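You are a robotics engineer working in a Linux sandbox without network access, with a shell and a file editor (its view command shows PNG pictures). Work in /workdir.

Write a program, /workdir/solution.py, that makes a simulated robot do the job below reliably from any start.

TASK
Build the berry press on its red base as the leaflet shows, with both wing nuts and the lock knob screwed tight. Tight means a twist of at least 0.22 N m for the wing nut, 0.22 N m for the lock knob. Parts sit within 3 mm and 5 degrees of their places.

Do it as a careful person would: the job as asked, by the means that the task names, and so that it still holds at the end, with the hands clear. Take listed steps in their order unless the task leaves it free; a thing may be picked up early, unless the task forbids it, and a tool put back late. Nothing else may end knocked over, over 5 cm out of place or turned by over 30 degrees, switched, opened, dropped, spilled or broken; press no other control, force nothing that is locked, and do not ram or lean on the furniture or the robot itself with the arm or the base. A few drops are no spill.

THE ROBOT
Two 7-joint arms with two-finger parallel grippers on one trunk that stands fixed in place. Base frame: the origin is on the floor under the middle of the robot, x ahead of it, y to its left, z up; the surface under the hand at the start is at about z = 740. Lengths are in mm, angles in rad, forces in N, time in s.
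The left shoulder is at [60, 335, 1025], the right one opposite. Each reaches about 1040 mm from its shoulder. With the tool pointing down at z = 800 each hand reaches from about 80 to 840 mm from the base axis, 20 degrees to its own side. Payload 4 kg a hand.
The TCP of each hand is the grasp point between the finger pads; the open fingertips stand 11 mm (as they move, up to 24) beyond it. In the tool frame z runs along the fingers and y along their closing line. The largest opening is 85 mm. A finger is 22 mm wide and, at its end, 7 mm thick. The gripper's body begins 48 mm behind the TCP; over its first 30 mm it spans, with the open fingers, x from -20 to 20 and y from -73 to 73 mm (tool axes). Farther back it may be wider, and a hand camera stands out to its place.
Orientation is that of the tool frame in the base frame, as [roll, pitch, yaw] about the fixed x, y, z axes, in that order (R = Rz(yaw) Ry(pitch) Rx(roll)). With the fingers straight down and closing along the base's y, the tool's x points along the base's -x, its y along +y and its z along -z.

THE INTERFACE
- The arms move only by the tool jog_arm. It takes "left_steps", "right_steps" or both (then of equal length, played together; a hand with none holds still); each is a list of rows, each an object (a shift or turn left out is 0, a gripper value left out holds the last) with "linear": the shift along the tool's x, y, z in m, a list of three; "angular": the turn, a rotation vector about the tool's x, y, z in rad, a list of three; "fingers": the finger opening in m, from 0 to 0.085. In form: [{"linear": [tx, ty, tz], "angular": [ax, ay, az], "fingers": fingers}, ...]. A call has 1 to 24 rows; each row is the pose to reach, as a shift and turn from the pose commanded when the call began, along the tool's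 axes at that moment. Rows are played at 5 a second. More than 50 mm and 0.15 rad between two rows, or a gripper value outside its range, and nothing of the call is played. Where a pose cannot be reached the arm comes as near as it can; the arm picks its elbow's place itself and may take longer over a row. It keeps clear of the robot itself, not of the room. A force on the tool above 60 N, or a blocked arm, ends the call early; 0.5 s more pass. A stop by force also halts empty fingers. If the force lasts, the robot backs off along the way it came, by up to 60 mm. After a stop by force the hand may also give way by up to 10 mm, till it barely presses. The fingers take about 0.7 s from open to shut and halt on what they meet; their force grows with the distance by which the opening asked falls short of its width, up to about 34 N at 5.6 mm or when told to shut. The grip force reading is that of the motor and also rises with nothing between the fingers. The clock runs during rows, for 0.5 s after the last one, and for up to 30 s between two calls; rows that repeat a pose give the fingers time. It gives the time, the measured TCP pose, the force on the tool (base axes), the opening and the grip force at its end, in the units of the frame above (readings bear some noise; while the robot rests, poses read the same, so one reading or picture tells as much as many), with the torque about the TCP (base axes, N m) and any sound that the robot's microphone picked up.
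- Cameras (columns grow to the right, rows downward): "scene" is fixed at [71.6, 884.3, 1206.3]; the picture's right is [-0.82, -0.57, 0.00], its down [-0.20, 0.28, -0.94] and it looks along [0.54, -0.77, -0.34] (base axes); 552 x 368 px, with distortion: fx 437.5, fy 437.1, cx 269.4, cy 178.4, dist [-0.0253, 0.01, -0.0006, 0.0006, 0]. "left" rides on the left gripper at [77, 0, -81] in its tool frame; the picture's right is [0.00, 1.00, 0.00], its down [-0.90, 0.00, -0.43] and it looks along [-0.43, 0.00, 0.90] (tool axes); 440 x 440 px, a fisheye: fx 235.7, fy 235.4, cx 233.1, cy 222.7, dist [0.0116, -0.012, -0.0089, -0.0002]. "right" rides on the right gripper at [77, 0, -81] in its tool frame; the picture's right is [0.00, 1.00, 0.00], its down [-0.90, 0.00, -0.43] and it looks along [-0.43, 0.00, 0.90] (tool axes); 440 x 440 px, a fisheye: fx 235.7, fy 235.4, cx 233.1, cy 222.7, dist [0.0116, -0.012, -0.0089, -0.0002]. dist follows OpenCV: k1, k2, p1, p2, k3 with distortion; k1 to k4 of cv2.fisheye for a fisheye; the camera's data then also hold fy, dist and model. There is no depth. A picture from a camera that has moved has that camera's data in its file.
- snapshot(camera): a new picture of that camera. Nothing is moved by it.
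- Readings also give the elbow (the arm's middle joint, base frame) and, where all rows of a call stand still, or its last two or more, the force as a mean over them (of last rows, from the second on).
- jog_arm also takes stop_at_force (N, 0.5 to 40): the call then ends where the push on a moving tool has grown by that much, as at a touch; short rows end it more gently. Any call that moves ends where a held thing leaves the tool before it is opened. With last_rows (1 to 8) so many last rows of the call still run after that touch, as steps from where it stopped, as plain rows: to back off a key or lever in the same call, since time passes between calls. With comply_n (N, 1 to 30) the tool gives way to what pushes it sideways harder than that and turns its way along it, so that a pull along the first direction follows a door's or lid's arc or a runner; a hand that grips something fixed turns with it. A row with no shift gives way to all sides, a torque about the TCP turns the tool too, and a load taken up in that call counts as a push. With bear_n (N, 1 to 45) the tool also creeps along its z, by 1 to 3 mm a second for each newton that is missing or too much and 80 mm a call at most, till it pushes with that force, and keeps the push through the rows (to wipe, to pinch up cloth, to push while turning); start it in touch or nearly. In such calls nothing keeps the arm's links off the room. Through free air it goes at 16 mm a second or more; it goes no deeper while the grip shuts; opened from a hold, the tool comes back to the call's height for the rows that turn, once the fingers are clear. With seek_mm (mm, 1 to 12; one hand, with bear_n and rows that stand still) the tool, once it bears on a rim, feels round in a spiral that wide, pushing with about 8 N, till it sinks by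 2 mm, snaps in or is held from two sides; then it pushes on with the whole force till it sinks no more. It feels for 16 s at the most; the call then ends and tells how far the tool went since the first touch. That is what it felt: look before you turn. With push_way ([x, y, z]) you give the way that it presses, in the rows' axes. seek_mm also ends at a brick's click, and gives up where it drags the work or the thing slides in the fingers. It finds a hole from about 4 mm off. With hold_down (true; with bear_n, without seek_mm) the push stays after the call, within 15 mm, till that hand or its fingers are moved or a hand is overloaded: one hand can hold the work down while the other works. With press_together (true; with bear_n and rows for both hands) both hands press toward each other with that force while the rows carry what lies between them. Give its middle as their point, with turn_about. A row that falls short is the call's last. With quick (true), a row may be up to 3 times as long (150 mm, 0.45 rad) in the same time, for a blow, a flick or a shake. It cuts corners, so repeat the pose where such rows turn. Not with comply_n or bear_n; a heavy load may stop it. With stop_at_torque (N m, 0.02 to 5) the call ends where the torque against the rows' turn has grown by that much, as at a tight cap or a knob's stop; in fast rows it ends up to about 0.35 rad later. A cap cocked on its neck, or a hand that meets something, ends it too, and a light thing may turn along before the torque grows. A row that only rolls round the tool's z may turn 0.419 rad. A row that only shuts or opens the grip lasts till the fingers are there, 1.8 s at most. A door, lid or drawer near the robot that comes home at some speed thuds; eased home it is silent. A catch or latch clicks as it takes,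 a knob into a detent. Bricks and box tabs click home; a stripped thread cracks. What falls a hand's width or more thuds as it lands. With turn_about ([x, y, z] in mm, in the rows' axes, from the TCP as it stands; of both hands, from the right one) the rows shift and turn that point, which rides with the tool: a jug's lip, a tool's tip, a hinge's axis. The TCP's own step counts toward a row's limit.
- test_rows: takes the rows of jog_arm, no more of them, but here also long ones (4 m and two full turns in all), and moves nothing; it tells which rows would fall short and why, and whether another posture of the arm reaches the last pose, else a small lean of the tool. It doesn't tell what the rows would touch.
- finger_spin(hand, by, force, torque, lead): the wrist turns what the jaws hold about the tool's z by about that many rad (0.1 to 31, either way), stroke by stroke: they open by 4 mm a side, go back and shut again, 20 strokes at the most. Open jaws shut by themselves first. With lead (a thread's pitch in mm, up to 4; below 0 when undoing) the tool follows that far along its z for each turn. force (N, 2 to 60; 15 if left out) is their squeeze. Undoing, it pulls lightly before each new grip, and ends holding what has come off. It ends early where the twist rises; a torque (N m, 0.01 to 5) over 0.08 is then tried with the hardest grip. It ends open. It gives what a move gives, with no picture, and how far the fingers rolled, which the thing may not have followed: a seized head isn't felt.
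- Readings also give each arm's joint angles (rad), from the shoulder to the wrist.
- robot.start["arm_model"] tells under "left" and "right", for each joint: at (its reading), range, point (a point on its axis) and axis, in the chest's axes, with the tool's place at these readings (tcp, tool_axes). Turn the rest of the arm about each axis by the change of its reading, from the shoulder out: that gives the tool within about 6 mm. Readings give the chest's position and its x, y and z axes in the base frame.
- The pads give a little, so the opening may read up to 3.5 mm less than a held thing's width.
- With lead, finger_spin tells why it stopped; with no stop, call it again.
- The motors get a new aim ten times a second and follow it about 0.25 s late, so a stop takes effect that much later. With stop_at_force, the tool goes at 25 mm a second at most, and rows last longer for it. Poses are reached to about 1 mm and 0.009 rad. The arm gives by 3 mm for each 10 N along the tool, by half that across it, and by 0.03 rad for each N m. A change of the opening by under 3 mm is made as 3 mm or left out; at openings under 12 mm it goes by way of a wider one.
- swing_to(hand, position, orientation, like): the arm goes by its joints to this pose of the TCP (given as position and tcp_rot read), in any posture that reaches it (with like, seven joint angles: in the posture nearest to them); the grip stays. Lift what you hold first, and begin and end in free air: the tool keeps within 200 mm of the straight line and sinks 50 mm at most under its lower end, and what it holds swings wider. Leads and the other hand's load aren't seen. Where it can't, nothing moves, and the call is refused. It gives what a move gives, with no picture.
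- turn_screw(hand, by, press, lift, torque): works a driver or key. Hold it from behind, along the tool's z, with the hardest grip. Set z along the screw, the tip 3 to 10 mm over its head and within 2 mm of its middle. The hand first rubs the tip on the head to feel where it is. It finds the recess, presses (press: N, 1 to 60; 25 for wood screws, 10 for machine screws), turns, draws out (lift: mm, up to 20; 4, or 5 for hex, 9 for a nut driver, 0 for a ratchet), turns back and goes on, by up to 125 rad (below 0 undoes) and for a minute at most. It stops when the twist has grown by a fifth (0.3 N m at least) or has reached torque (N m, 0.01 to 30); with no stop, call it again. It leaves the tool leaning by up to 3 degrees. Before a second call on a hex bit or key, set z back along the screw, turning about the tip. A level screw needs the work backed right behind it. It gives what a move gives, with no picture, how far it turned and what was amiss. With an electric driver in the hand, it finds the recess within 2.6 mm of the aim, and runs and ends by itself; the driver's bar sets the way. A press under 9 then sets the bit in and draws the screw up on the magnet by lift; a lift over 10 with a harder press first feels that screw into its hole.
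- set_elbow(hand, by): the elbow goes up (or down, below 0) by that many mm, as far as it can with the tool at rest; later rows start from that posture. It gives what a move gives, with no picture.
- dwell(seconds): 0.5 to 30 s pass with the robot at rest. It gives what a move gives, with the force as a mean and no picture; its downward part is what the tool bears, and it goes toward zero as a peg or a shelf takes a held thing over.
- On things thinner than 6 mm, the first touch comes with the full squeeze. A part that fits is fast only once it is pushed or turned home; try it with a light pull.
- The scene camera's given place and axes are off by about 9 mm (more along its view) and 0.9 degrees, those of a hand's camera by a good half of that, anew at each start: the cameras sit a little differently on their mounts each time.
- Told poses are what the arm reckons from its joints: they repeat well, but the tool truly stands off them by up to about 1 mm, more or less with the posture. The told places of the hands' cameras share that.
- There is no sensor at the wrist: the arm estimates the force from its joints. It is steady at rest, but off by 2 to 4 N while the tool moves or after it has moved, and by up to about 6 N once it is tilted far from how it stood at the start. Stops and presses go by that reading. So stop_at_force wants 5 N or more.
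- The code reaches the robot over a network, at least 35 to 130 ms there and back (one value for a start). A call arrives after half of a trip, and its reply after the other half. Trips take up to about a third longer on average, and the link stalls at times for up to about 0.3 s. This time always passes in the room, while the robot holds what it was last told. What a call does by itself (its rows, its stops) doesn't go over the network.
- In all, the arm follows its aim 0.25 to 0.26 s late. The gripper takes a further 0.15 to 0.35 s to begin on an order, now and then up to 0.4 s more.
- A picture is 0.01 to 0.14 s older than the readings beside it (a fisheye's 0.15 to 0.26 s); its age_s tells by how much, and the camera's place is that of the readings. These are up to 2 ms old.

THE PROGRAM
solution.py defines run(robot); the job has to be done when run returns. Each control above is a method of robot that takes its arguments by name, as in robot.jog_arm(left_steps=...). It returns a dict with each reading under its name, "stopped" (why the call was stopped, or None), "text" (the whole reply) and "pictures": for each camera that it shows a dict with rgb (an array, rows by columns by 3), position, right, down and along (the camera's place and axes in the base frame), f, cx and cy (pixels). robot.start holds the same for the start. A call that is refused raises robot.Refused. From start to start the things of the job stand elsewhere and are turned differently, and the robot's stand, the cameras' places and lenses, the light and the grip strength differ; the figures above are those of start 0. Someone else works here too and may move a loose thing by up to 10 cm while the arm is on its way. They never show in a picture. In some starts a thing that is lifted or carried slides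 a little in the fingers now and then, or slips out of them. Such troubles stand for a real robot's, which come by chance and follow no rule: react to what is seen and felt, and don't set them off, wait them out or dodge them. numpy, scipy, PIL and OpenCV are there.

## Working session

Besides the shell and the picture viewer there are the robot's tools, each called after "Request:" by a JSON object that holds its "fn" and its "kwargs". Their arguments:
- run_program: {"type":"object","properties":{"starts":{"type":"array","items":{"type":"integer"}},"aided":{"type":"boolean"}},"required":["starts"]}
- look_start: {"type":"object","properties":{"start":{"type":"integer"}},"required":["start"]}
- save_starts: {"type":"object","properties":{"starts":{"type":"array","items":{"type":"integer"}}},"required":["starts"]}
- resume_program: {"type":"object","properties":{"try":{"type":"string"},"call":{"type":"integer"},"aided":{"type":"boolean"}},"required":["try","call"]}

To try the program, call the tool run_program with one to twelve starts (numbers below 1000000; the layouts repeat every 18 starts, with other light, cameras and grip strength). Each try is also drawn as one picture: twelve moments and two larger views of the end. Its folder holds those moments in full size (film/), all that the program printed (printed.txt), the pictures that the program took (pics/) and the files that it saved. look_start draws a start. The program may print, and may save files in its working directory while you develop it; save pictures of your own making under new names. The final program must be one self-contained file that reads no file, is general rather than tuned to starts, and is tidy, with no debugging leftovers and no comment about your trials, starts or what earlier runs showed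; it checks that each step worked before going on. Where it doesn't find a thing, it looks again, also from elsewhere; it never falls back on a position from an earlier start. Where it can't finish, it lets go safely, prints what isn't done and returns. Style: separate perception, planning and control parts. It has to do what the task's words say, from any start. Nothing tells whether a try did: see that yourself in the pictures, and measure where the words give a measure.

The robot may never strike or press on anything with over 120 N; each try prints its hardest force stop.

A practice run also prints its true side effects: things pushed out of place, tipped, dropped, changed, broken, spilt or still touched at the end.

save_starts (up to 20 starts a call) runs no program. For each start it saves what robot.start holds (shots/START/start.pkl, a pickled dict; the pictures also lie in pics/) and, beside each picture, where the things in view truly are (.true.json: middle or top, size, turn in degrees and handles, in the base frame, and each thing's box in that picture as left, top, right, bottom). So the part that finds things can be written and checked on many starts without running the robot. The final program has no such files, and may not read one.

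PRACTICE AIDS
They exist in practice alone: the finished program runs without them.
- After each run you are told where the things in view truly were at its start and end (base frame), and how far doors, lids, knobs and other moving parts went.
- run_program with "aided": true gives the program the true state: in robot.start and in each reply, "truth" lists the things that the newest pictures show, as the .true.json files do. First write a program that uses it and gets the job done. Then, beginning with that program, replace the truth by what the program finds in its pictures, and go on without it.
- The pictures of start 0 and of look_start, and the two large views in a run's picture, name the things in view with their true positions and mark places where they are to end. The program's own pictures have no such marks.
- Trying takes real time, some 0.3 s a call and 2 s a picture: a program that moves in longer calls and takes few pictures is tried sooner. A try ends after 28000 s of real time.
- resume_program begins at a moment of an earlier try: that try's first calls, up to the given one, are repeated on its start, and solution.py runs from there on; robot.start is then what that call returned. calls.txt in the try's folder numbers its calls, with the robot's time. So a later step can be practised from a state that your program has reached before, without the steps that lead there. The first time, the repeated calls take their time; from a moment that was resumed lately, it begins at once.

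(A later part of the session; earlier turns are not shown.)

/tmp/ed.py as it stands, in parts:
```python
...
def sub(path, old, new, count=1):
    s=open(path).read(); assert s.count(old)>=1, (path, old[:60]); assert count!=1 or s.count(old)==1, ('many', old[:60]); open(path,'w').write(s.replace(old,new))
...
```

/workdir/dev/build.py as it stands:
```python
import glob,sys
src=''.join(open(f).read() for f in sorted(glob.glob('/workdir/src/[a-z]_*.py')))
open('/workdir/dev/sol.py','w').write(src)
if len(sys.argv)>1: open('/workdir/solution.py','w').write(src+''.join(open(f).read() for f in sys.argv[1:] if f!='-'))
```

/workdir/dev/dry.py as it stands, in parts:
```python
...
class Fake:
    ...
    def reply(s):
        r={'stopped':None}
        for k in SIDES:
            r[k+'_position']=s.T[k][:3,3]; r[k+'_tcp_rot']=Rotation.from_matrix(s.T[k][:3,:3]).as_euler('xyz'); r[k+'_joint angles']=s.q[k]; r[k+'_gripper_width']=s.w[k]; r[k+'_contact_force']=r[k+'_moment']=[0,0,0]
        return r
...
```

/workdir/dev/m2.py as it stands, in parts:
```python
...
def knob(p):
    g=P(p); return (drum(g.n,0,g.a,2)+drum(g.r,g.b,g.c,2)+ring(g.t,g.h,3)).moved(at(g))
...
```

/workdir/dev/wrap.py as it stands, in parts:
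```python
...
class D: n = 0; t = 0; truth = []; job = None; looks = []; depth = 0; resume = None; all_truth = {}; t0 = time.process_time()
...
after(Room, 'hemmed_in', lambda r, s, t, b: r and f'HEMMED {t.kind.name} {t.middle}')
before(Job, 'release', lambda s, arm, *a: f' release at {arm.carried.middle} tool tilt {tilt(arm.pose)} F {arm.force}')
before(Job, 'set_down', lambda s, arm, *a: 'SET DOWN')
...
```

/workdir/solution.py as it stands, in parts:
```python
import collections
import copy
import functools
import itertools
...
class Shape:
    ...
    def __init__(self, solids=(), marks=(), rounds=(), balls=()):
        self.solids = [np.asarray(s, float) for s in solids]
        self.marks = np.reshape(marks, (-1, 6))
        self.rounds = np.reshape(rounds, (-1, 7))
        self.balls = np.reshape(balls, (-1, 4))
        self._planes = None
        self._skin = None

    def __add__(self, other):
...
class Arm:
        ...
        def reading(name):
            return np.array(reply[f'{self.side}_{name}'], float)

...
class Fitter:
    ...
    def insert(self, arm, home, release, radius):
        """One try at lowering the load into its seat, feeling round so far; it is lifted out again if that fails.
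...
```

```bash
cd /workdir && cat src/f_job.py
```

```text
# ======================================================================================
# Control: taking parts up, putting them in, and screwing them tight
# ======================================================================================

NUT_TWIST, KNOB_TWIST = 0.35, 0.24
LEAST_TURNS, MOST_TURNS = 4.5, 10


class Stuck(Exception):
    """The job cannot go on."""


class Fitter:
    """The hands' skills. Each checks its outcome and raises Mishap where that is not as it should be."""

    def __init__(self, robot):
        self.crew = Crew(robot)
        self.room, self.arms = self.crew.room, self.crew.arms
        self.lookout = Lookout(self.crew)
        self.fitted = self.lookout.fixed
        self.tight, self.turns, self.lost_at = [], collections.Counter(), None

    def the(self, kind):
        return next((thing for thing in self.room.things if thing.kind is kind), None)

    def free_seats(self, kind):
        """The free seats for a kind of part, and a cost that has the far ones filled first."""
        seats = seats_of(kind, self.the(SEATS[kind].on))
        taken = [thing.pose[:3, 3] for thing in self.fitted if thing.kind is kind]
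        seats = np.array([seat for seat in seats if all(norm(seat[:2, 3] - at[:2]) > 20 for at in taken)])
        return seats, (norm(seats[:, :2, 3]).max() - norm(seats[:, :2, 3])) / 200

    def lose(self, thing):
        self.room.things = self.room.without(thing)
        self.lost_at = thing.middle

    def confirm(self, arm, thing):
        """Fit a thing anew from where the hand is; tells how it has to be moved to match."""
        fresh = refit(thing, [arm.look()], self.room.without(thing))
        if fresh.score < 0.28:
            self.lose(thing)
            self.lookout.doubted.append(thing)
            raise Mishap(f'the {thing.kind.name} is not where it was')
        change = fresh.pose @ inverse(thing.pose)
        thing.pose, thing.views = fresh.pose, fresh.views
        return change

    def approach(self, way, closed):
        """Bring the fingers round or behind a thing, as it is seen from close by."""
        arm, thing = way.arm, way.thing
        end = way.moves[-1] @ way.tool
        self.crew.travel(arm, backed(way.tool, STAND_OFF), way.posture, [way.tool, end, shifted(end, LIFT * Z)], way.opening)
        self.room.failures.append(way.tool)
        change = self.confirm(arm, thing)
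        self.room.failures.pop()
        tool = shifted(way.tool, carry(change, thing.middle) - thing.middle) if thing.kind.round or not closed else change @ way.tool
        if self.room.hand_gap(np.array([tool, tool]), [way.width, way.opening], [thing]).min() < -0.5:
            raise Mishap(f'the {thing.kind.name} needs another grasp')
        arm.go(backed(tool, 45))
        arm.go(backed(tool, 6), stop_at_force=12) and arm.go(tool, 3, stop_at_force=12)
        self.lose(thing)
        if norm((arm.pose - tool)[:3, 3]) > 3:
            self.room.failures.append(way.tool)
            raise Mishap(f'something is in the way at the {thing.kind.name}')
        return tool

    def shove(self, way):
        """Push a thing along the table, and find it again."""
        arm, slide = way.arm, way.moves[-1][:3, 3]
        self.approach(way, False)
        self.room.shoved_from.append(way.thing.middle)
        arm.go(shifted(arm.pose, slide), 10, stop_at_force=14)
        arm.go(shifted(arm.pose, 6 * Z - 6 * unit(slide)), 8)
        self.room.failures.append(way.tool)
        self.lost_at = carry(way.end, way.thing.kind.middle)
        self.recover()

    def fetch(self, pick):
        """Take a thing up and see how it lies in the hand."""
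        arm, thing = pick.arm, pick.thing
        level = laid_level(thing)[1] < 0.5
        tool, sink = self.approach(pick, True), Z * 0
        if thing.kind is NUT and abs(thing.pose[2, 0]) > 0.2:  # one of its wings lies on the table
            sink = Z * (TABLE_Z - 0.7 - carry(tool, lattice([-11, 11], [0], [fingertip(pick.width)]))[:, 2].min())
            arm.go(shifted(tool, sink))
        arm.grip(0)
        if abs(arm.width - pick.width) > 3.5:
            self.room.failures.append(pick.tool)
            arm.grip(pick.opening)
            raise Mishap(f'the grasp of the {thing.kind.name} failed')
        arm.load = Load(thing.kind, inverse(shifted(pick.tool, sink)) @ pick.body, pick.width, pick.opening, pick.tool)
        free = pick.moves[-1] @ arm.pose
        path = stepped([arm.pose, *pick.moves @ arm.pose, shifted(free, 12 * Z)], 5, TURN / 2)
        if not (arm.play(path, stop_at_force=25) and arm.go(shifted(free, LIFT * Z), 25)):
            arm.rest(1)
            if arm.holds:
                self.room.failures.append(pick.tool)
                arm.grip(pick.opening)
                arm.load = None
            raise Mishap(f'the {thing.kind.name} did not come up')
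        self.check_load(arm, arm.look(), 1.2 if level else 2.5)
        self.lost_at = None

    def check_load(self, arm, view, doubt=0.4):
        """Measure how the held thing lies in the hand."""
        load = arm.load
        if not arm.holds:
            raise Mishap(f'the {load.kind.name} has slipped out')
        pinch = carry(arm.pose, Z * (fingertip(load.width) - 7))
        thing = fit_in_hand(load.kind, arm.carried.pose, arm.pose, pinch, view, self.room.things, doubt)
        if thing.support > 0.3:
            load.held = inverse(arm.pose) @ thing.pose

    def release(self, arm):
        """Let go, and draw the hand back; gives the thing as it was left."""
        thing, opening = arm.carried, arm.load.opening
        arm.load = None
        arm.grip(opening)
        self.room.things.append(thing)
        arm.go(backed(arm.pose, 24), 8, stop_at_force=15)
        arm.go(backed(arm.pose, STAND_OFF - 24))
        return thing

    def set_down(self, arm):
        """Put the held thing on a free spot of the table. The grasp has not got it to a seat, so another is preferred next."""
        load = arm.load
        places, costs, rise = self.room.spots(load.kind, self.the(BASE).middle, (0, 2, 5, 15))
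        ways = self.room.ways(load.kind, places, costs, load.grasp, rise, [arm])
        if not ways:
            raise Mishap(f'there is no place for the {load.kind.name}')
        way = ways[0]
        self.crew.travel(arm, shifted(way.tool, 25 * Z), way.posture, [way.tool, backed(way.tool, STAND_OFF)])
        self.check_load(arm, arm.look())
        tool = way.body @ inverse(load.held)
        arm.go(shifted(tool, 8 * Z), 15, stop_at_force=9) and arm.go(shifted(tool, -0.3 * Z), 1.5, stop_at_force=6)
        thing = self.release(arm)
        thing.pose = laid_level(Thing(thing.kind, way.body))[0]
        self.room.failures.append(load.taken_at)
        self.confirm(arm, thing)
        return thing

    def measure_press(self, arm, view, kind):
        """Fit anew the part of the press that this kind of part goes on; gives its pose as this arm now has it."""
        carrier = self.the(SEATS[kind].on)
        others = self.room.without(carrier, kind is NUT and self.the(CROSSBAR)) + ([arm.carried] if arm.load else [])
        fresh = fit_standing(FRAME if kind is NUT else carrier.kind, carrier.pose, [view], others)
        if fresh.support < 0.35 and not self.fitted:
            self.set_down(arm)
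            self.lose(carrier)
            raise Mishap('the base is not where it was')
        if fresh.support < 0.3:
            return carrier.pose
        level = aimed(np.r_[fresh.pose[:2, 3], carrier.pose[2, 3]], Z, fresh.pose[:3, 0])
        change = level @ inverse(carrier.pose)
        for thing in [self.the(BASE), *self.fitted]:
            thing.pose = change @ thing.pose
        return fresh.pose

    def deliver(self, arm):
        """Bring the held part to a seat and put it in; tells whether there was a way to."""
        load, kind = arm.load, arm.load.kind
        seat, carrier = SEATS[kind], self.the(SEATS[kind].on)
        places, costs, rise = seat.places(*self.free_seats(kind))
        ways = self.room.ways(kind, places, costs, load.grasp, rise, [arm])
        if not ways or ways.cost[0] > 1.5 * HOPELESS:
            return False
        way = ways[0]
        release = (carry(way.body, kind.middle) - carry(carrier.pose, kind.middle))[2] - seat.height
        home = inverse(carrier.pose) @ shifted(way.body, -Z * release)
        hover = shifted(way.tool, Z * (seat.clear - release))
        self.crew.travel(arm, hover, way.posture, [way.tool, backed(way.tool, STAND_OFF)])
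        if seat.clear > seat.entry + HOVER:
            self.check_load(arm, arm.look())
            arm.go(shifted(carrier.pose @ home, Z * (seat.entry + HOVER)) @ inverse(load.held), stop_at_force=9)
        if not any(self.insert(arm, home, release, radius) for radius in (4, 6, 8)):
            self.room.failures.append(way.tool)
            raise Mishap(f'the {kind.name} does not go in')
        thing = self.release(arm)
        thing.pose = carrier.pose @ home
        self.check_seated(arm, thing)
        self.fitted.append(thing)
        return True

    def insert(self, arm, home, release, radius):
        """One try at lowering the load into its seat, feeling round so far; it is lifted out again if that fails.
        Tells whether the hand is done with it: it is down, or it has slipped out and may have dropped in."""
        load, seat = arm.load, SEATS[arm.load.kind]
        view = arm.look()
        if not arm.holds:
            return True
        self.check_load(arm, view)
        goal = self.measure_press(arm, view, load.kind) @ home

        def tool_at(height):
            return shifted(goal, Z * height) @ inverse(load.held)

        def height():
            return (arm.carried.pose - goal)[2, 3]

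        arm.go(tool_at(seat.entry + 7), 8)
        if arm.go(tool_at(max(seat.entry - 6, release)), 2, stop_at_force=10) and height() > release + 1:
            arm.go(tool_at(release), 4, stop_at_force=10)
        if height() > release + 1.5 and arm.holds:
            arm.seek(radius)
        view = arm.look()
        if not arm.holds:
            return True
        self.check_load(arm, view)
        foot = carry(arm.carried.pose, load.kind.corners)
        foot = foot[foot[:, 2] < foot[:, 2].min() + 3.5].mean(0)
        if height() < release + 2 and (load.kind is not STAVE or norm((foot - goal[:3, 3])[:2]) < 6):
            return True
        arm.go(shifted(arm.pose, Z * (seat.entry + HOVER - height())), 10)
        return False

    def check_seated(self, arm, thing):
        """See that a part sits where it should, from more sides if the first look leaves a doubt."""
        views, others = [arm.look()], self.room.without(thing)
        for more in (2, 0):
            fresh = fit_on_seat(thing.kind, thing.pose, views, others)
            if fresh.support > 0.42 and (fresh.shown > 0.5 or not more) and misfit(thing.kind, fresh.pose, thing.pose) < 1:
                return fresh
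            views += self.lookout.around(thing.middle, 230, more, [thing])
        if fresh.support > 0.42:
            thing.pose, thing.views = fresh.pose, views
        else:
            self.lose(thing)
        raise Mishap(f'the {thing.kind.name} is not seated')

    def find_on_thread(self, arm, thing, top, doubt):
        """See how far a nut or knob is down from where it was put on. In doubt, it is lost if it does not show there."""
        views, others = [arm.look()], self.room.without(thing)
        for more in (2 * doubt, 0):
            fresh = fit_on_thread(thing.kind, top, TWISTS[thing.kind].sink, views, others)
            if fresh.score > 0.45 and norm((fresh.pose - top)[:2, 3]) < 6:
                thing.pose = aimed(np.r_[top[:2, 3], fresh.pose[2, 3]], Z, fresh.pose[:3, 0])
                return (top - thing.pose)[2, 3]
            views += self.lookout.around(thing.middle, 200, more, [thing])
        if doubt:
            self.fitted.remove(thing)
            self.lose(thing)
            raise Mishap(f'the {thing.kind.name} is not on its stud')
        return 0

    def screw(self, thing):
        """Screw a nut or knob down its stud till it is tight, and see that it is down."""
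        kind, twist, seat = thing.kind, TWISTS[thing.kind], SEATS[thing.kind]
        carrier = self.the(seat.on)
        top = inverse(carrier.pose) @ min(seats_of(kind, carrier), key=lambda T: norm((T - thing.pose)[:3, 3]))
        centre = top[:3, 3] + Z * (twist.centre - twist.sink)
        way = self.room.best_twist(thing, carry(carrier.pose, centre), twist)
        if way is None:
            self.room.failures.clear()
            raise Mishap(f'the {kind.name} is out of reach')
        arm, place = way.arm, inverse(carrier.pose) @ way.tool
        onward = twist.rehearsal(way.tool, carry(carrier.pose, centre))[:-1]
        self.crew.travel(arm, backed(way.tool, 45), way.posture, onward, twist.opening)
        view = arm.look()
        there = self.measure_press(arm, view, kind)
        if twist.fork:
            wings = fit_on_thread(kind, there @ top, twist.sink, [view], self.room.without(thing)).pose[:3, 0]
            strokes = self.fork_strokes(arm, there @ place, wings, twist)
        else:
            strokes = self.grip_strokes(arm, there @ place, carry(there, centre), twist)
        tight = False
        for turns, tight in strokes:
            self.turns[thing] += turns
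            if tight:
                break
        arm.go(backed(arm.pose, 45 + (arm.pose - there @ place)[:3, 3] @ arm.pose[:3, 2]), 15)
        doubt = not tight or self.turns[thing] < LEAST_TURNS
        down = self.find_on_thread(arm, thing, carrier.pose @ top, doubt)
        if not tight or doubt and down < twist.sink / 2:
            self.room.failures.append(way.tool)
            raise Mishap(f'the {kind.name} is not screwed home')
        self.tight.append(thing)

    def fork_strokes(self, arm, tool, wings, twist):
        """Run a wing nut down with the open fingers as a fork; yields each stroke's turns, and whether the nut is tight."""
        window, play = twist.window, 0.72

        def angle():
            return turn_between(tool, arm.pose) @ tool[:3, 2]

        wings = np.arctan2(wings @ tool[:3, 1], wings @ tool[:3, 0])
        for _ in range(2 * MOST_TURNS):
            start = (wings + window + 0.05) % np.pi - window - 0.05
            down = tool @ pose(turn=Z * start)
            arm.roll(start - angle())
            arm.go(backed(down, 36), fingers=twist.opening)
            if not arm.go(down, 10, stop_at_force=12):
                return
            for _ in range(4):
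                if angle() > window - 0.04 or arm.roll(window - angle(), 0.17, stop_at_torque=0.36):
                    break
                arm.go(tool @ pose(turn=Z * (angle() - 0.45)), fingers=twist.opening)
                if self.wrench(arm, twist.opening):
                    yield (angle() - start) / (2 * np.pi), True
                arm.go(tool @ pose(turn=Z * angle()), fingers=twist.opening)
            wings = angle() - play
            arm.go(tool @ pose(turn=Z * (angle() - 0.3)))
            arm.go(backed(arm.pose, 36))
            yield max(wings - start, 0) / (2 * np.pi), False

    @staticmethod
    def wrench(arm, opening):
        """Pinch a wing nut's hub and turn against its wings in small steps; tells whether it is tight.
        Its twist is the torque that goes when the fingers open."""
        arm.grip(0)
        moment, width = arm.moment[2], arm.width
        for _ in range(12):
            arm.jog([pose(turn=Z * 0.07)] * 2)
            if arm.moment[2] - moment > 1.7 * NUT_TWIST or arm.width > width + 2.5:
                break
        loaded = arm.moment[2]
        arm.grip(opening + 9)
        return loaded - arm.moment[2] > NUT_TWIST

    @staticmethod
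    def grip_strokes(arm, tool, centre, twist):
        """Turn the knob down till the pads slip on it; yields each stroke's turns, and whether the knob is tight.
        Its twist is the torque that goes when the fingers open."""
        stroke = [twist.turned(tool, centre, angle) for angle in np.linspace(-twist.window, twist.window, 16)]
        felt, at = [], arm.go(tool, 10, stop_at_force=12) and arm.play(stroke[7::-1])
        for _ in np.arange(0, MOST_TURNS, twist.window / np.pi) if at else ():
            arm.grip(0)
            gripped = abs(arm.width - grasps_of(KNOB).widths[0]) < 3.5 and arm.jog(inverse(stroke[0]) @ stroke[1:], stop_at_torque=1.2)
            loaded = arm.moment[2]
            arm.grip(twist.opening)
            felt = felt[-2:] + [loaded - arm.moment[2]]
            yield gripped * twist.window / np.pi, len(felt) == 3 and min(felt) > 0.6 * KNOB_TWIST and np.mean(felt) > KNOB_TWIST
            if not (gripped and arm.jog(inverse(stroke[-1]) @ stroke[-2::-1])):
                return
            if norm((arm.pose - stroke[0])[:3, 3]) > 1.5:
                arm.go(stroke[0])

    def recover(self):
        """Bring the hands into free air after a mishap, and look for what was lost."""
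        for arm in self.arms:
            if arm.load:
                arm.rest(1)
            if arm.load and not arm.holds:
                self.lost_at, arm.load = arm.carried.middle, None
            if not arm.parked and not arm.load and self.lost_at is not None and arm.pose[2, 3] < TABLE_Z + 150:
                arm.go(backed(arm.pose, 20), 8, stop_at_force=20) and arm.go(backed(arm.pose, 45))
        if self.lost_at is not None and not any(arm.load for arm in self.arms):
            spot, self.lost_at = self.lost_at, None
            self.lookout.search_near(spot)


# ======================================================================================
# The job
# ======================================================================================

MOVES_PER_PART, SEARCH_ROUNDS = 24, 6


class Job(Fitter):
    """Builds the press part by part, in the leaflet's order."""

    def __init__(self, robot):
        super().__init__(robot)
        self.handy = []

    def wanting(self, kind):
        """How many parts of a kind are not yet in place, or not yet tight."""
        return STOCK[kind] - sum(thing.kind is kind for thing in (self.tight if kind in TWISTS else self.fitted))

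    def loose(self, *kinds):
        """The loose parts of some kinds, the most urgent first."""
        return sorted((thing for thing in self.room.without(*self.fitted) if thing.kind in kinds), key=self.urgency, reverse=True)

    def urgency(self, thing):
        """Parts near the base and parts on top of others are best taken first."""
        top = carry(thing.pose, thing.kind.corners)[:, 2].max() - TABLE_Z
        return 4 * ramp(norm((thing.middle - self.the(BASE).pose[:3, 3])[:2]), 230, 140) + ramp(top, 14, 60)

    def choose(self, kind):
        """The best pick of a part of this kind: straight to a seat if that can be done, else to a free spot."""
        targets = [SEATS[kind].places(*self.free_seats(kind))]
        targets += [self.room.spots(kind, self.the(BASE).middle, drops) for drops in ((0,), (0, 5))]
        best = None
        for thing in self.loose(kind):
            bonus, upright = self.urgency(thing), max((thing.pose @ twin)[2, 2] for twin in kind.twins) > 0.95
            for (places, costs, rise), good_enough in zip(targets, (3, 4.5, 11)):
                pick = (best is None or best.cost + bonus > good_enough) and self.room.best_pick(thing, places, costs, rise)
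                if pick:
                    pick.direct = places is targets[0][0]
                    pick.cost += (0 if pick.direct else 1.5 + 4 * upright - min(costs)) - bonus
                    best = pick if best is None or pick.cost < best.cost else best
        return best

    def clear_ground(self):
        """Move a part that the growing press would hem in; tells whether there was one to move."""
        hemmed = []
        for thing in self.loose(*PARTS):
            if thing not in self.handy:
                (hemmed if self.room.hemmed_in(thing, self.the(BASE)) else self.handy).append(thing)
        for thing in hemmed:
            pick = self.room.best_pick(thing, *self.room.spots(thing.kind, self.the(BASE).middle))
            if pick:
                self.fetch(pick)
                self.handy.append(self.set_down(pick.arm))
                return True
        return self.dislodge(hemmed)

    def dislodge(self, things):
        """Pull one of the things out from under others, or else push one to a better place; tells whether that could be done."""
        pull = next(filter(None, map(self.room.best_pull, things)), None)
        shove = None if pull else next(filter(None, map(self.room.best_shove, things)), None)
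        if pull:
            self.fetch(pull)
            self.handy.append(self.set_down(pull.arm))
        elif shove:
            self.shove(shove)
        return bool(pull or shove)

    def search(self, kind):
        if self.lookout.rounds == SEARCH_ROUNDS:
            raise Stuck(f'a {kind.name} is nowhere to be seen')
        self.lookout.search_everywhere(kind)

    def take(self, kind):
        """Take up a part of this kind; where none can be taken, dislodge one, or look for them anew."""
        pick = self.choose(kind)
        if pick and pick.cost < 2 * HOPELESS:
            self.fetch(pick)
            if not pick.direct:
                self.set_down(pick.arm)
        elif not self.dislodge(self.loose(kind)):
            self.room.failures.clear()
            if kind in self.lookout.missing:
                self.search(kind)
            for thing in self.loose(kind)[:1]:
                self.lookout.search_near(thing.middle)

    def advance(self, kind, clearing):
        """Make one move toward having a part of this kind in place."""
        arm = next((arm for arm in self.arms if arm.load), None)
        slack = [thing for thing in self.fitted if thing.kind in TWISTS and thing not in self.tight]
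        if self.the(BASE) is None:
            self.search(BASE)
        elif arm:
            if arm.load.kind is not kind or not self.deliver(arm):
                self.set_down(arm)
        elif slack:
            self.screw(slack[0])
        elif not (clearing and self.clear_ground()):
            self.take(kind)

    def fit(self, kind):
        """Put one more part of a kind in its place."""
        wanting = self.wanting(kind)
        for move in range(MOVES_PER_PART):
            try:
                self.advance(kind, clearing=len(self.fitted) < 2 and move < 8)
            except Mishap:
                self.recover()
            if self.wanting(kind) < wanting:
                return
        raise Stuck(f'a {kind.name} could not be fitted')

    def build(self):
        self.lookout.first_survey()
        for kind in PARTS:
            while self.wanting(kind):
                self.fit(kind)

    def withdraw(self):
        """Put down what is still held, and bring the hands clear."""
        for arm in self.arms:
            for _ in range(4):
                try:
                    if arm.load:
                        self.set_down(arm)
                    self.crew.park(arm)
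                except Mishap:
                    self.recover()


def run(robot):
    cv2.setNumThreads(1)
    job = Job(robot)
    try:
        job.build()
    except Stuck as reason:
        print(f'Stopped: {reason}. Not done:', ', '.join(f'{job.wanting(kind)} x {kind.name}' for kind in PARTS if job.wanting(kind)))
    job.withdraw()
```

```bash
cd /workdir && cat src/e_control.py
```

```text
# ======================================================================================
# Control: the arms, their travel through the room, and looking around
# ======================================================================================

class Mishap(Exception):
    """A step went wrong; it can be tried again."""


class Load:
    """A thing in a hand: its pose in the tool frame, the width that is held, the opening that frees it,
    and the tool's pose when it was taken."""

    def __init__(self, kind, held, width, opening, taken_at):
        self.kind, self.held, self.width, self.opening, self.taken_at = kind, held, width, opening, taken_at

    @property
    def grasp(self):
        return Grasps([inverse(self.held)], [self.width], [self.opening], [0.0])


class Arm:
    """One arm: its readings, its camera, and what it holds. Moves start from the measured pose."""

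    def __init__(self, robot, side):
        self.robot, self.side, self.chain = robot, side, Chain(robot.start, side)
        self.mount, self.gain = CAMERA, np.ones(3)
        self.load, self.parked = None, False
        self.read(robot.start)

    def read(self, reply):
        def reading(name):
            return np.array(reply[f'{self.side}_{name}'], float)

        self.pose = pose(reading('position'), Rotation.from_euler('xyz', reading('tcp_rot')).as_matrix())
        self.posture, self.width = reading('joint angles'), float(reading('gripper_width'))
        self.force, self.moment = reading('contact_force'), reading('moment')
        self.stopped = reply.get('stopped')

    @property
    def load_points(self):
        if not self.load:
            return np.zeros((0, 3))
        skin = self.load.kind.skin
        return carry(self.load.held, skin[::len(skin) // 200 + 1])

    @property
    def carried(self):
        return Thing(self.load.kind, self.pose @ self.load.held)

    @property
    def holds(self):
        return bool(self.load) and self.width > 0.4 * self.load.width

    def jog(self, moves, fingers=None, **options):
        """One call of rows, given as poses in the tool frame; tells whether it ran to its end."""
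        rows = [{'linear': (T[:3, 3] / 1000).tolist(), 'angular': turn_between(np.eye(4), T).tolist()} for T in moves]
        for row in rows if fingers is not None else ():
            row['fingers'] = float(min(fingers, 85)) / 1000
        try:
            self.read(self.robot.jog_arm(**{f'{self.side}_steps': rows}, **options))
        except self.robot.Refused as refusal:
            raise Mishap(f'the move was refused ({refusal})') from None
        return not self.stopped

    def play(self, path, fingers=None, **options):
        """Jog through the poses; tells whether the hand got to the last one."""
        for part in np.array_split(path, (len(path) + 23) // 24) if len(path) else ():
            if not self.jog(inverse(self.pose) @ part, fingers, **options):
                return False
            if norm((self.pose - part[-1])[:3, 3]) > 6.5:
                return False
        return True

    def go(self, goal, step=STEP, **options):
        return self.play(stepped([self.pose, goal], step, TURN), **options)

    def roll(self, angle, step=ROLL, **options):
        """Turn the hand about its fingers' axis."""
        angles = np.linspace(0, angle, int(abs(angle) / step) + 2)[1:]
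        return self.jog([pose(turn=Z * a) for a in angles], **options)

    def grip(self, width):
        for _ in range(3):
            before = self.width
            self.jog([np.eye(4)] * 2, width)
            if abs(self.width - width) < 2 or abs(self.width - before) < 1:
                break

    def seek(self, radius):
        """Press the load down and feel round for the hole that it belongs in."""
        self.jog([np.eye(4)] * 3, bear_n=8, seek_mm=radius, push_way=(-Z @ self.pose[:3, :3]).tolist())

    def swing(self, goal, posture, halvings=3):
        """Go to a pose by the joints, in shorter legs where that is refused; tells whether the hand got there."""
        R = goal[:3, :3]
        angles = [np.arctan2(R[2, 1], R[2, 2]), np.arctan2(-R[2, 0], np.hypot(R[0, 0], R[1, 0])), np.arctan2(R[1, 0], R[0, 0])]
        try:
            self.read(self.robot.swing_to(hand=self.side, position=goal[:3, 3].tolist(), orientation=[float(a) for a in angles],
                                          like=posture.tolist()))
        except self.robot.Refused as refusal:
            self.stopped, half = str(refusal), (self.posture + posture) / 2
            legs = (self.chain.forward(half[None])[0][0], half), (goal, posture)
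            return halvings > 0 and all(self.swing(*leg, halvings - 1) for leg in legs)
        return not self.stopped

    def rest(self, seconds=0.5):
        self.read(self.robot.dwell(seconds=seconds))

    def picture(self):
        self.rest()
        return self.robot.snapshot(camera=self.side)['pictures'][self.side]

    def view_of(self, picture, tool, width):
        view = View(picture, camera_pose(picture, tool, self.mount), [(round(width), tool)])
        view.gain = self.gain
        return view

    def look(self):
        return self.view_of(self.picture(), self.pose, self.width)


class Crew:
    """Both arms; one works while the other is parked."""

    def __init__(self, robot):
        self.arms = [Arm(robot, side) for side in SIDES]
        self.room = Room(guess_table(robot.start['pictures'].values()), self.arms)

    def travel(self, arm, goal, posture, onward=(), fingers=None):
        for other in self.arms:
            if other is not arm:
                self.park(other)
        arm.parked = False
        self.follow(arm, goal, posture, onward, fingers)

    def follow(self, arm, goal, posture, onward=(), fingers=None):
        width = round(max(arm.width, fingers or 0))
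        route = self.room.route(arm, goal, posture, onward, width)
        path = self.room.way_to_the_open(arm, width) if route is None else None
        if path is not None and arm.play(path):
            route = self.room.route(arm, goal, posture, onward, width)
        if route is None or not (arm.play(route[0], fingers) and all(arm.swing(*stop) for stop in route[1])):
            if not arm.load or route is None or arm.holds:
                self.room.failures.append(onward[0] if len(onward) else goal)
            raise Mishap('no free route' if route is None else f'halted on the way ({arm.stopped})')
        if fingers is not None and abs(arm.width - fingers) > 2:
            arm.grip(fingers)

    def park(self, arm):
        if not arm.parked:
            self.follow(arm, *self.room.homes[arm])
            arm.parked = True


class Lookout:
    """Takes the hands' cameras where they are needed and keeps the room's things up to date."""

    STATIONS = [(-190, 450), (60, 450), (60, 225), (-190, 225), (-190, 0), (60, 0),
                (60, -225), (-190, -225), (-190, -430), (60, -430)]

    def __init__(self, crew):
        self.crew, self.room, self.arms = crew, crew.room, crew.arms
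        self.fixed, self.doubted, self.rounds = [], [], 0

    @property
    def missing(self):
        present = [thing.kind for thing in self.room.things] + [arm.load.kind for arm in self.arms if arm.load]
        return {kind: count - present.count(kind) for kind, count in STOCK.items() if count > present.count(kind)}

    def visit(self, way):
        """Go to a vantage and take a picture there; nothing if that fails."""
        if way is None:
            return []
        try:
            self.crew.travel(way.arm, way.tool, way.posture, fingers=85)
        except Mishap:
            return []
        return [(way.arm, way.arm.picture(), way.arm.pose)]

    def tour(self, stations):
        """Pictures from over the stations; each arm takes those that are nearer to it."""
        eyes = carry(self.room.table.pose, stations)
        nearest = np.argmin([norm(eyes - arm.chain.shoulder) for arm in self.arms], axis=0)
        shots = []
        for k, arm in enumerate(self.arms):
            for eye in eyes[nearest == k]:
                shots += self.visit(self.room.overhead([arm], eye))
        return shots

    def views_of(self, shots):
        views = [arm.view_of(picture, tool, 85) for arm, picture, tool in shots]
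        for view in views:
            view.balance(self.room.table.pose)
        return views

    def first_survey(self):
        """Find the cameras' places on the hands, the table, and all that is on it."""
        room = self.room
        room.floor = TABLE_Z + 235
        shots = self.tour([(*station, 365) for station in self.STATIONS])
        for arm in self.arms[::-1]:
            middle = np.clip(carry(inverse(room.table.pose), arm.chain.shoulder + 450 * X)[:2], [-200, -300], [-100, 300])
            for shift in lattice([-50, 50], [0, -110, 110], [380]):
                if sum(shot[0] is arm for shot in shots) < 7:
                    shots += self.visit(room.overhead([arm], carry(room.table.pose, np.r_[middle, 0] + shift)))
            arm.mount = calibrate_mount([picture for owner, picture, _ in shots if owner is arm])
        room.floor = TABLE_Z
        room.table.fit(self.views_of(shots), [20, 20, 0.01, 1e-4, 1e-4, 0.05], widths=(8, 6, 4, 3, 2, 1))
        views = self.views_of(shots)
        for arm in self.arms:
            arm.gain = np.median([view.gain for view, shot in zip(views, shots) if shot[0] is arm], axis=0)
        room.things = [find_leaflet(views, room.table)]
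        self.search_table(views)
        self.search_hiders(set(self.missing) - {REST})
        for bar in [thing for thing in room.things if thing.kind is CROSSBAR and REST in self.missing]:
            room.things += find_rest(bar, views, room.table, room.things)

    def search_table(self, views):
        self.search(views, self.room.table.pose @ pose([-70, 0, 0]), TABLE_HALF + [-45, 25], 3.0)

    def search(self, views, window, half, cell):
        """Check the loose things in a window against new views, then look there for what is missing."""
        room = self.room
        for thing in room.without(*self.fixed):
            if thing.kind in PARTS and (abs(carry(inverse(window), thing.middle)[:2]) < half).all():
                fresh = best_fit(thing.kind, thing.pose, views, room.without(thing))
                room.things = room.without(thing) + [fresh] * int(fresh.score > least_score(fresh))
        phantoms = [thing for thing in self.doubted if sum(norm(thing.middle - other.middle) < 12 for other in self.doubted) > 2]
        room.things += find_things(views, window, half, cell, self.missing, room.table, room.things + phantoms)
        for thing in room.without(*self.fixed):
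            settle(thing, room.without(thing))

    def around(self, target, distance, count, skip=()):
        """Views of a spot from several sides."""
        shots, eyes = [], []
        for _ in range(count):
            way = self.room.viewpoint(self.arms, target, distance, eyes, skip)
            eyes += [way.eye] if way else []
            shots += self.visit(way)
        return self.views_of(shots)

    def search_near(self, spot):
        spot = np.r_[spot[:2], TABLE_Z]
        views = self.around(spot, 320, 3)
        if views:
            self.search(views, pose(spot), np.array([150, 150]), 2.0)

    def search_everywhere(self, kind):
        """Look for a missing thing: all over the table, then closely round the things that may hide it."""
        self.rounds += 1
        shift = 45 * heading(2.4 * self.rounds) + 380 * Z
        self.search_table(self.views_of(self.tour([shift + [x, y, 0] for x, y in self.STATIONS])))
        self.search_hiders({kind})

    def search_hiders(self, kinds):
        for kind in (BASE, RACK, HOOP, CROSSBAR, SLEEVE, PLUNGER):
            for hider in [thing for thing in self.room.without(*self.fixed) if thing.kind is kind and kinds & set(self.missing)]:
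                self.search_near(hider.middle)
```

```bash
cd /workdir && cp -r src /tmp/src_v7 && python3 - <<'EOF'
import sys; sys.path.insert(0,'dev')
from ed import *
sub(A,"        self._planes = None\n        self._skin = None\n","        self._planes = None\n")
sub(E,"        self.force, self.moment = reading('contact_force'), reading('moment')\n        self.stopped = reply.get('stopped')\n","        self.moment, self.stopped = reading('moment'), reply.get('stopped')\n")
sub(F,"    except Stuck as reason:\n","    except (Stuck, Mishap) as reason:\n")
sub(A,"import collections\nimport copy\n",'"""Builds the berry press: staves, hoop, sleeve, plunger, crossbar, wing nuts, handle and lock knob.\n\nThe parts are found by fitting their models to the hand cameras\' pictures. Grasps and routes are planned\nagainst a model of the room, and each step is checked by sight or by feel before the next one begins.\n"""\nimport collections\nimport copy\n')
sub('/workdir/dev/wrap.py',"F {arm.force}","F {D.reply.get(arm.side + \"_contact_force\")}")
EOF
grep -n "^PARTS" -A2 src/b_models.py; python3 dev/build.py - && python3 -m pyflakes solution.py; python3 -c "import solution" && wc solution.py && tail -5 solution.py && cat dev/dry.py | head -60
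```

```text
  2619  17288 139221 solution.py
    try:
        job.build()
    except (Stuck, Mishap) as reason:
        print(f'Stopped: {reason}. Not done:', ', '.join(f'{job.wanting(kind)} x {kind.name}' for kind in PARTS if job.wanting(kind)))
    job.withdraw()
from data import *
import sol,os
from sol import *
cv2.setNumThreads(1); import warnings; warnings.simplefilter('ignore')
VERB=os.environ.get('V')
class Fake:
    class Refused(Exception): pass
    def __init__(s,st):
        s.start=st; s.ch={k:Chain(st,k) for k in SIDES}; s.q={k:s.ch[k].told.copy() for k in SIDES}; s.T={k:s.ch[k].forward(s.q[k][None])[0][0] for k in SIDES}; s.w={k:85 for k in SIDES}; s.t=0; s.hold=0; s.swings=0; s.short=0
    def reply(s):
        r={'stopped':None}
        for k in SIDES:
            r[k+'_position']=s.T[k][:3,3]; r[k+'_tcp_rot']=Rotation.from_matrix(s.T[k][:3,:3]).as_euler('xyz'); r[k+'_joint angles']=s.q[k]; r[k+'_gripper_width']=s.w[k]; r[k+'_contact_force']=r[k+'_moment']=[0,0,0]
        return r
    def jog_arm(s,left_steps=None,right_steps=None,**kw):
        k='left' if left_steps else 'right'; rows=left_steps or right_steps
        P=[s.T[k]]+[s.T[k]@pose(np.array(r['linear'])*1000,r['angular']) for r in rows]
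        for a,b in zip(P,P[1:]): assert norm((a-b)[:3,3])<50 and norm(turn_between(a,b))<.42
        Q=s.ch[k].track(s.q[k],np.array(P))
        if Q is None: s.short+=1; print('   SHORT',P[-1][:3,3],s.q[k])
        else: s.q[k]=Q[-1]; s.T[k]=P[-1]
        if 'fingers' in rows[-1]: s.w[k]=rows[-1]['fingers']*1000 or s.hold
        s.t+=.6+sum(max(.2,norm((a-b)[:3,3])/25*('stop_at_force' in kw)) for a,b in zip(P,P[1:])); return s.reply()
    def swing_to(s,hand,position,orientation,like):
        T=pose(position,Rotation.from_euler('xyz',orientation).as_matrix()); c=s.ch[hand]; q=np.array(like)
        for _ in range(8):
            F,p,a=(x[0] for x in c.forward(q[None])); J=np.hstack([np.cross(a,F[:3,3]-p)/1000,a]).T; q=q+J.T@np.linalg.solve(J@J.T+1e-4*np.eye(6),np.r_[(T-F)[:3,3]/1000,turn_between(F,T)])
        s.t+=1+abs(q-s.q[hand]).max()/.35; s.q[hand]=q; s.T[hand]=T; s.swings+=1; return s.reply()
    def dwell(s,seconds): s.t+=seconds; return s.reply()
    def snapshot(s,camera): return {'pictures':{camera:None}}
Arm.look=lambda s:None
Job.confirm=lambda *a:np.eye(4)
Job.check_load=lambda *a:None
Job.find_on_thread=lambda *a:8
Job.measure_press=lambda s,arm,view,kind:s.the(SEATS[kind].on).pose
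Job.check_seated=lambda s,arm,t:None
sol.log=lambda *a:None; sol.vs=lambda *a:''; sol.fit_on_thread=lambda k,T,*a:Thing(k,T)
class D: reply={'text':''}
sol.D=D
obt=Room.best_twist
def bt(s,thing,*a):
    w=obt(s,thing,*a); s.log.append(f'TW{w and w.arm.side[0]}{w and tilt(w.tool)}'); return w
Room.best_twist=bt
owo=Room.way_to_the_open
def wo(s,*a): s.log.append('OPEN'); return owo(s,*a)
Room.way_to_the_open=wo
osh=Job.shove
def sh(s,p):
    s.log.append(f'SHOVE{p.thing.kind.name[-4:]}{p.thing.middle[:2].round()}{p.moves[-1][:2,3].round()}t{tilt(p.tool)}'); osh(s,p); t=Thing(p.thing.kind,p.end); s.room.things.append(t)
Job.shove=sh
oi=Mishap.__init__
def mi(s,m): CUR[0].log.append('!'+m[:22].replace(' ','_')); oi(s,m)
Mishap.__init__=mi; CUR=[0]
Lookout.search=Lookout.views_of=lambda *a:[]
def tilt(T): return round(np.degrees(np.arccos(np.clip(-T[2,2],-1,1))))
of=Job.fetch
def fetch(s,p):
    p.arm.robot.hold=p.width;  s.log.append(f'{p.thing.kind.name[-5:]}:{p.arm.side[0]}{tilt(p.tool)}/w{p.width:.0f}/c{p.cost:.1f}'+(f'/moves{len(p.moves)}:{norm((p.moves[-1]@p.tool-p.tool)[:2,3]):.0f}' if p.moves[-1][:2,3].any() else '')); of(s,p)
Job.fetch=fetch
orl=Job.release
python3.13: No module named pyflakes
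```

```bash
cd /workdir/dev && python3 build.py - && time python3 dry.py 1 2>&1 | tail -5 | cut -c1-900; cp ../solution.py /tmp/solution_v7.py
```

```text
1 shots 9 survey 36s total 674s cpu 79 swings 8 short 0 stave:r52/w36/c-0.9>38 stave:l19/w36/c2.3>70 stave:l20/w36/c2.4>70 stave:l30/w36/c2.5>60 stave:l38/w36/c3.2>52 stave:r38/w36/c3.6>52 stave:l20/w36/c4.3>70T stave:r20/w12/c-2.3>20 stave:l20/w36/c4.0>70T stave:l30/w12/c0.5>30 hoop:l0/w19/c0.2>0 leeve:r12/w5/c0.6>12 unger:r24/w31/c-0.2>24 ssbar:r25/w10/c-0.1>24 g nut:r0/w44/c3.5>90 TWl15 g nut:r0/w44/c4.1>90 TWr0 andle:r12/w23/c0.6>12  knob:l24/w29/c1.2>24 TWl12
real	0m58.604s
user	1m19.440s
sys	0m0.858s
```

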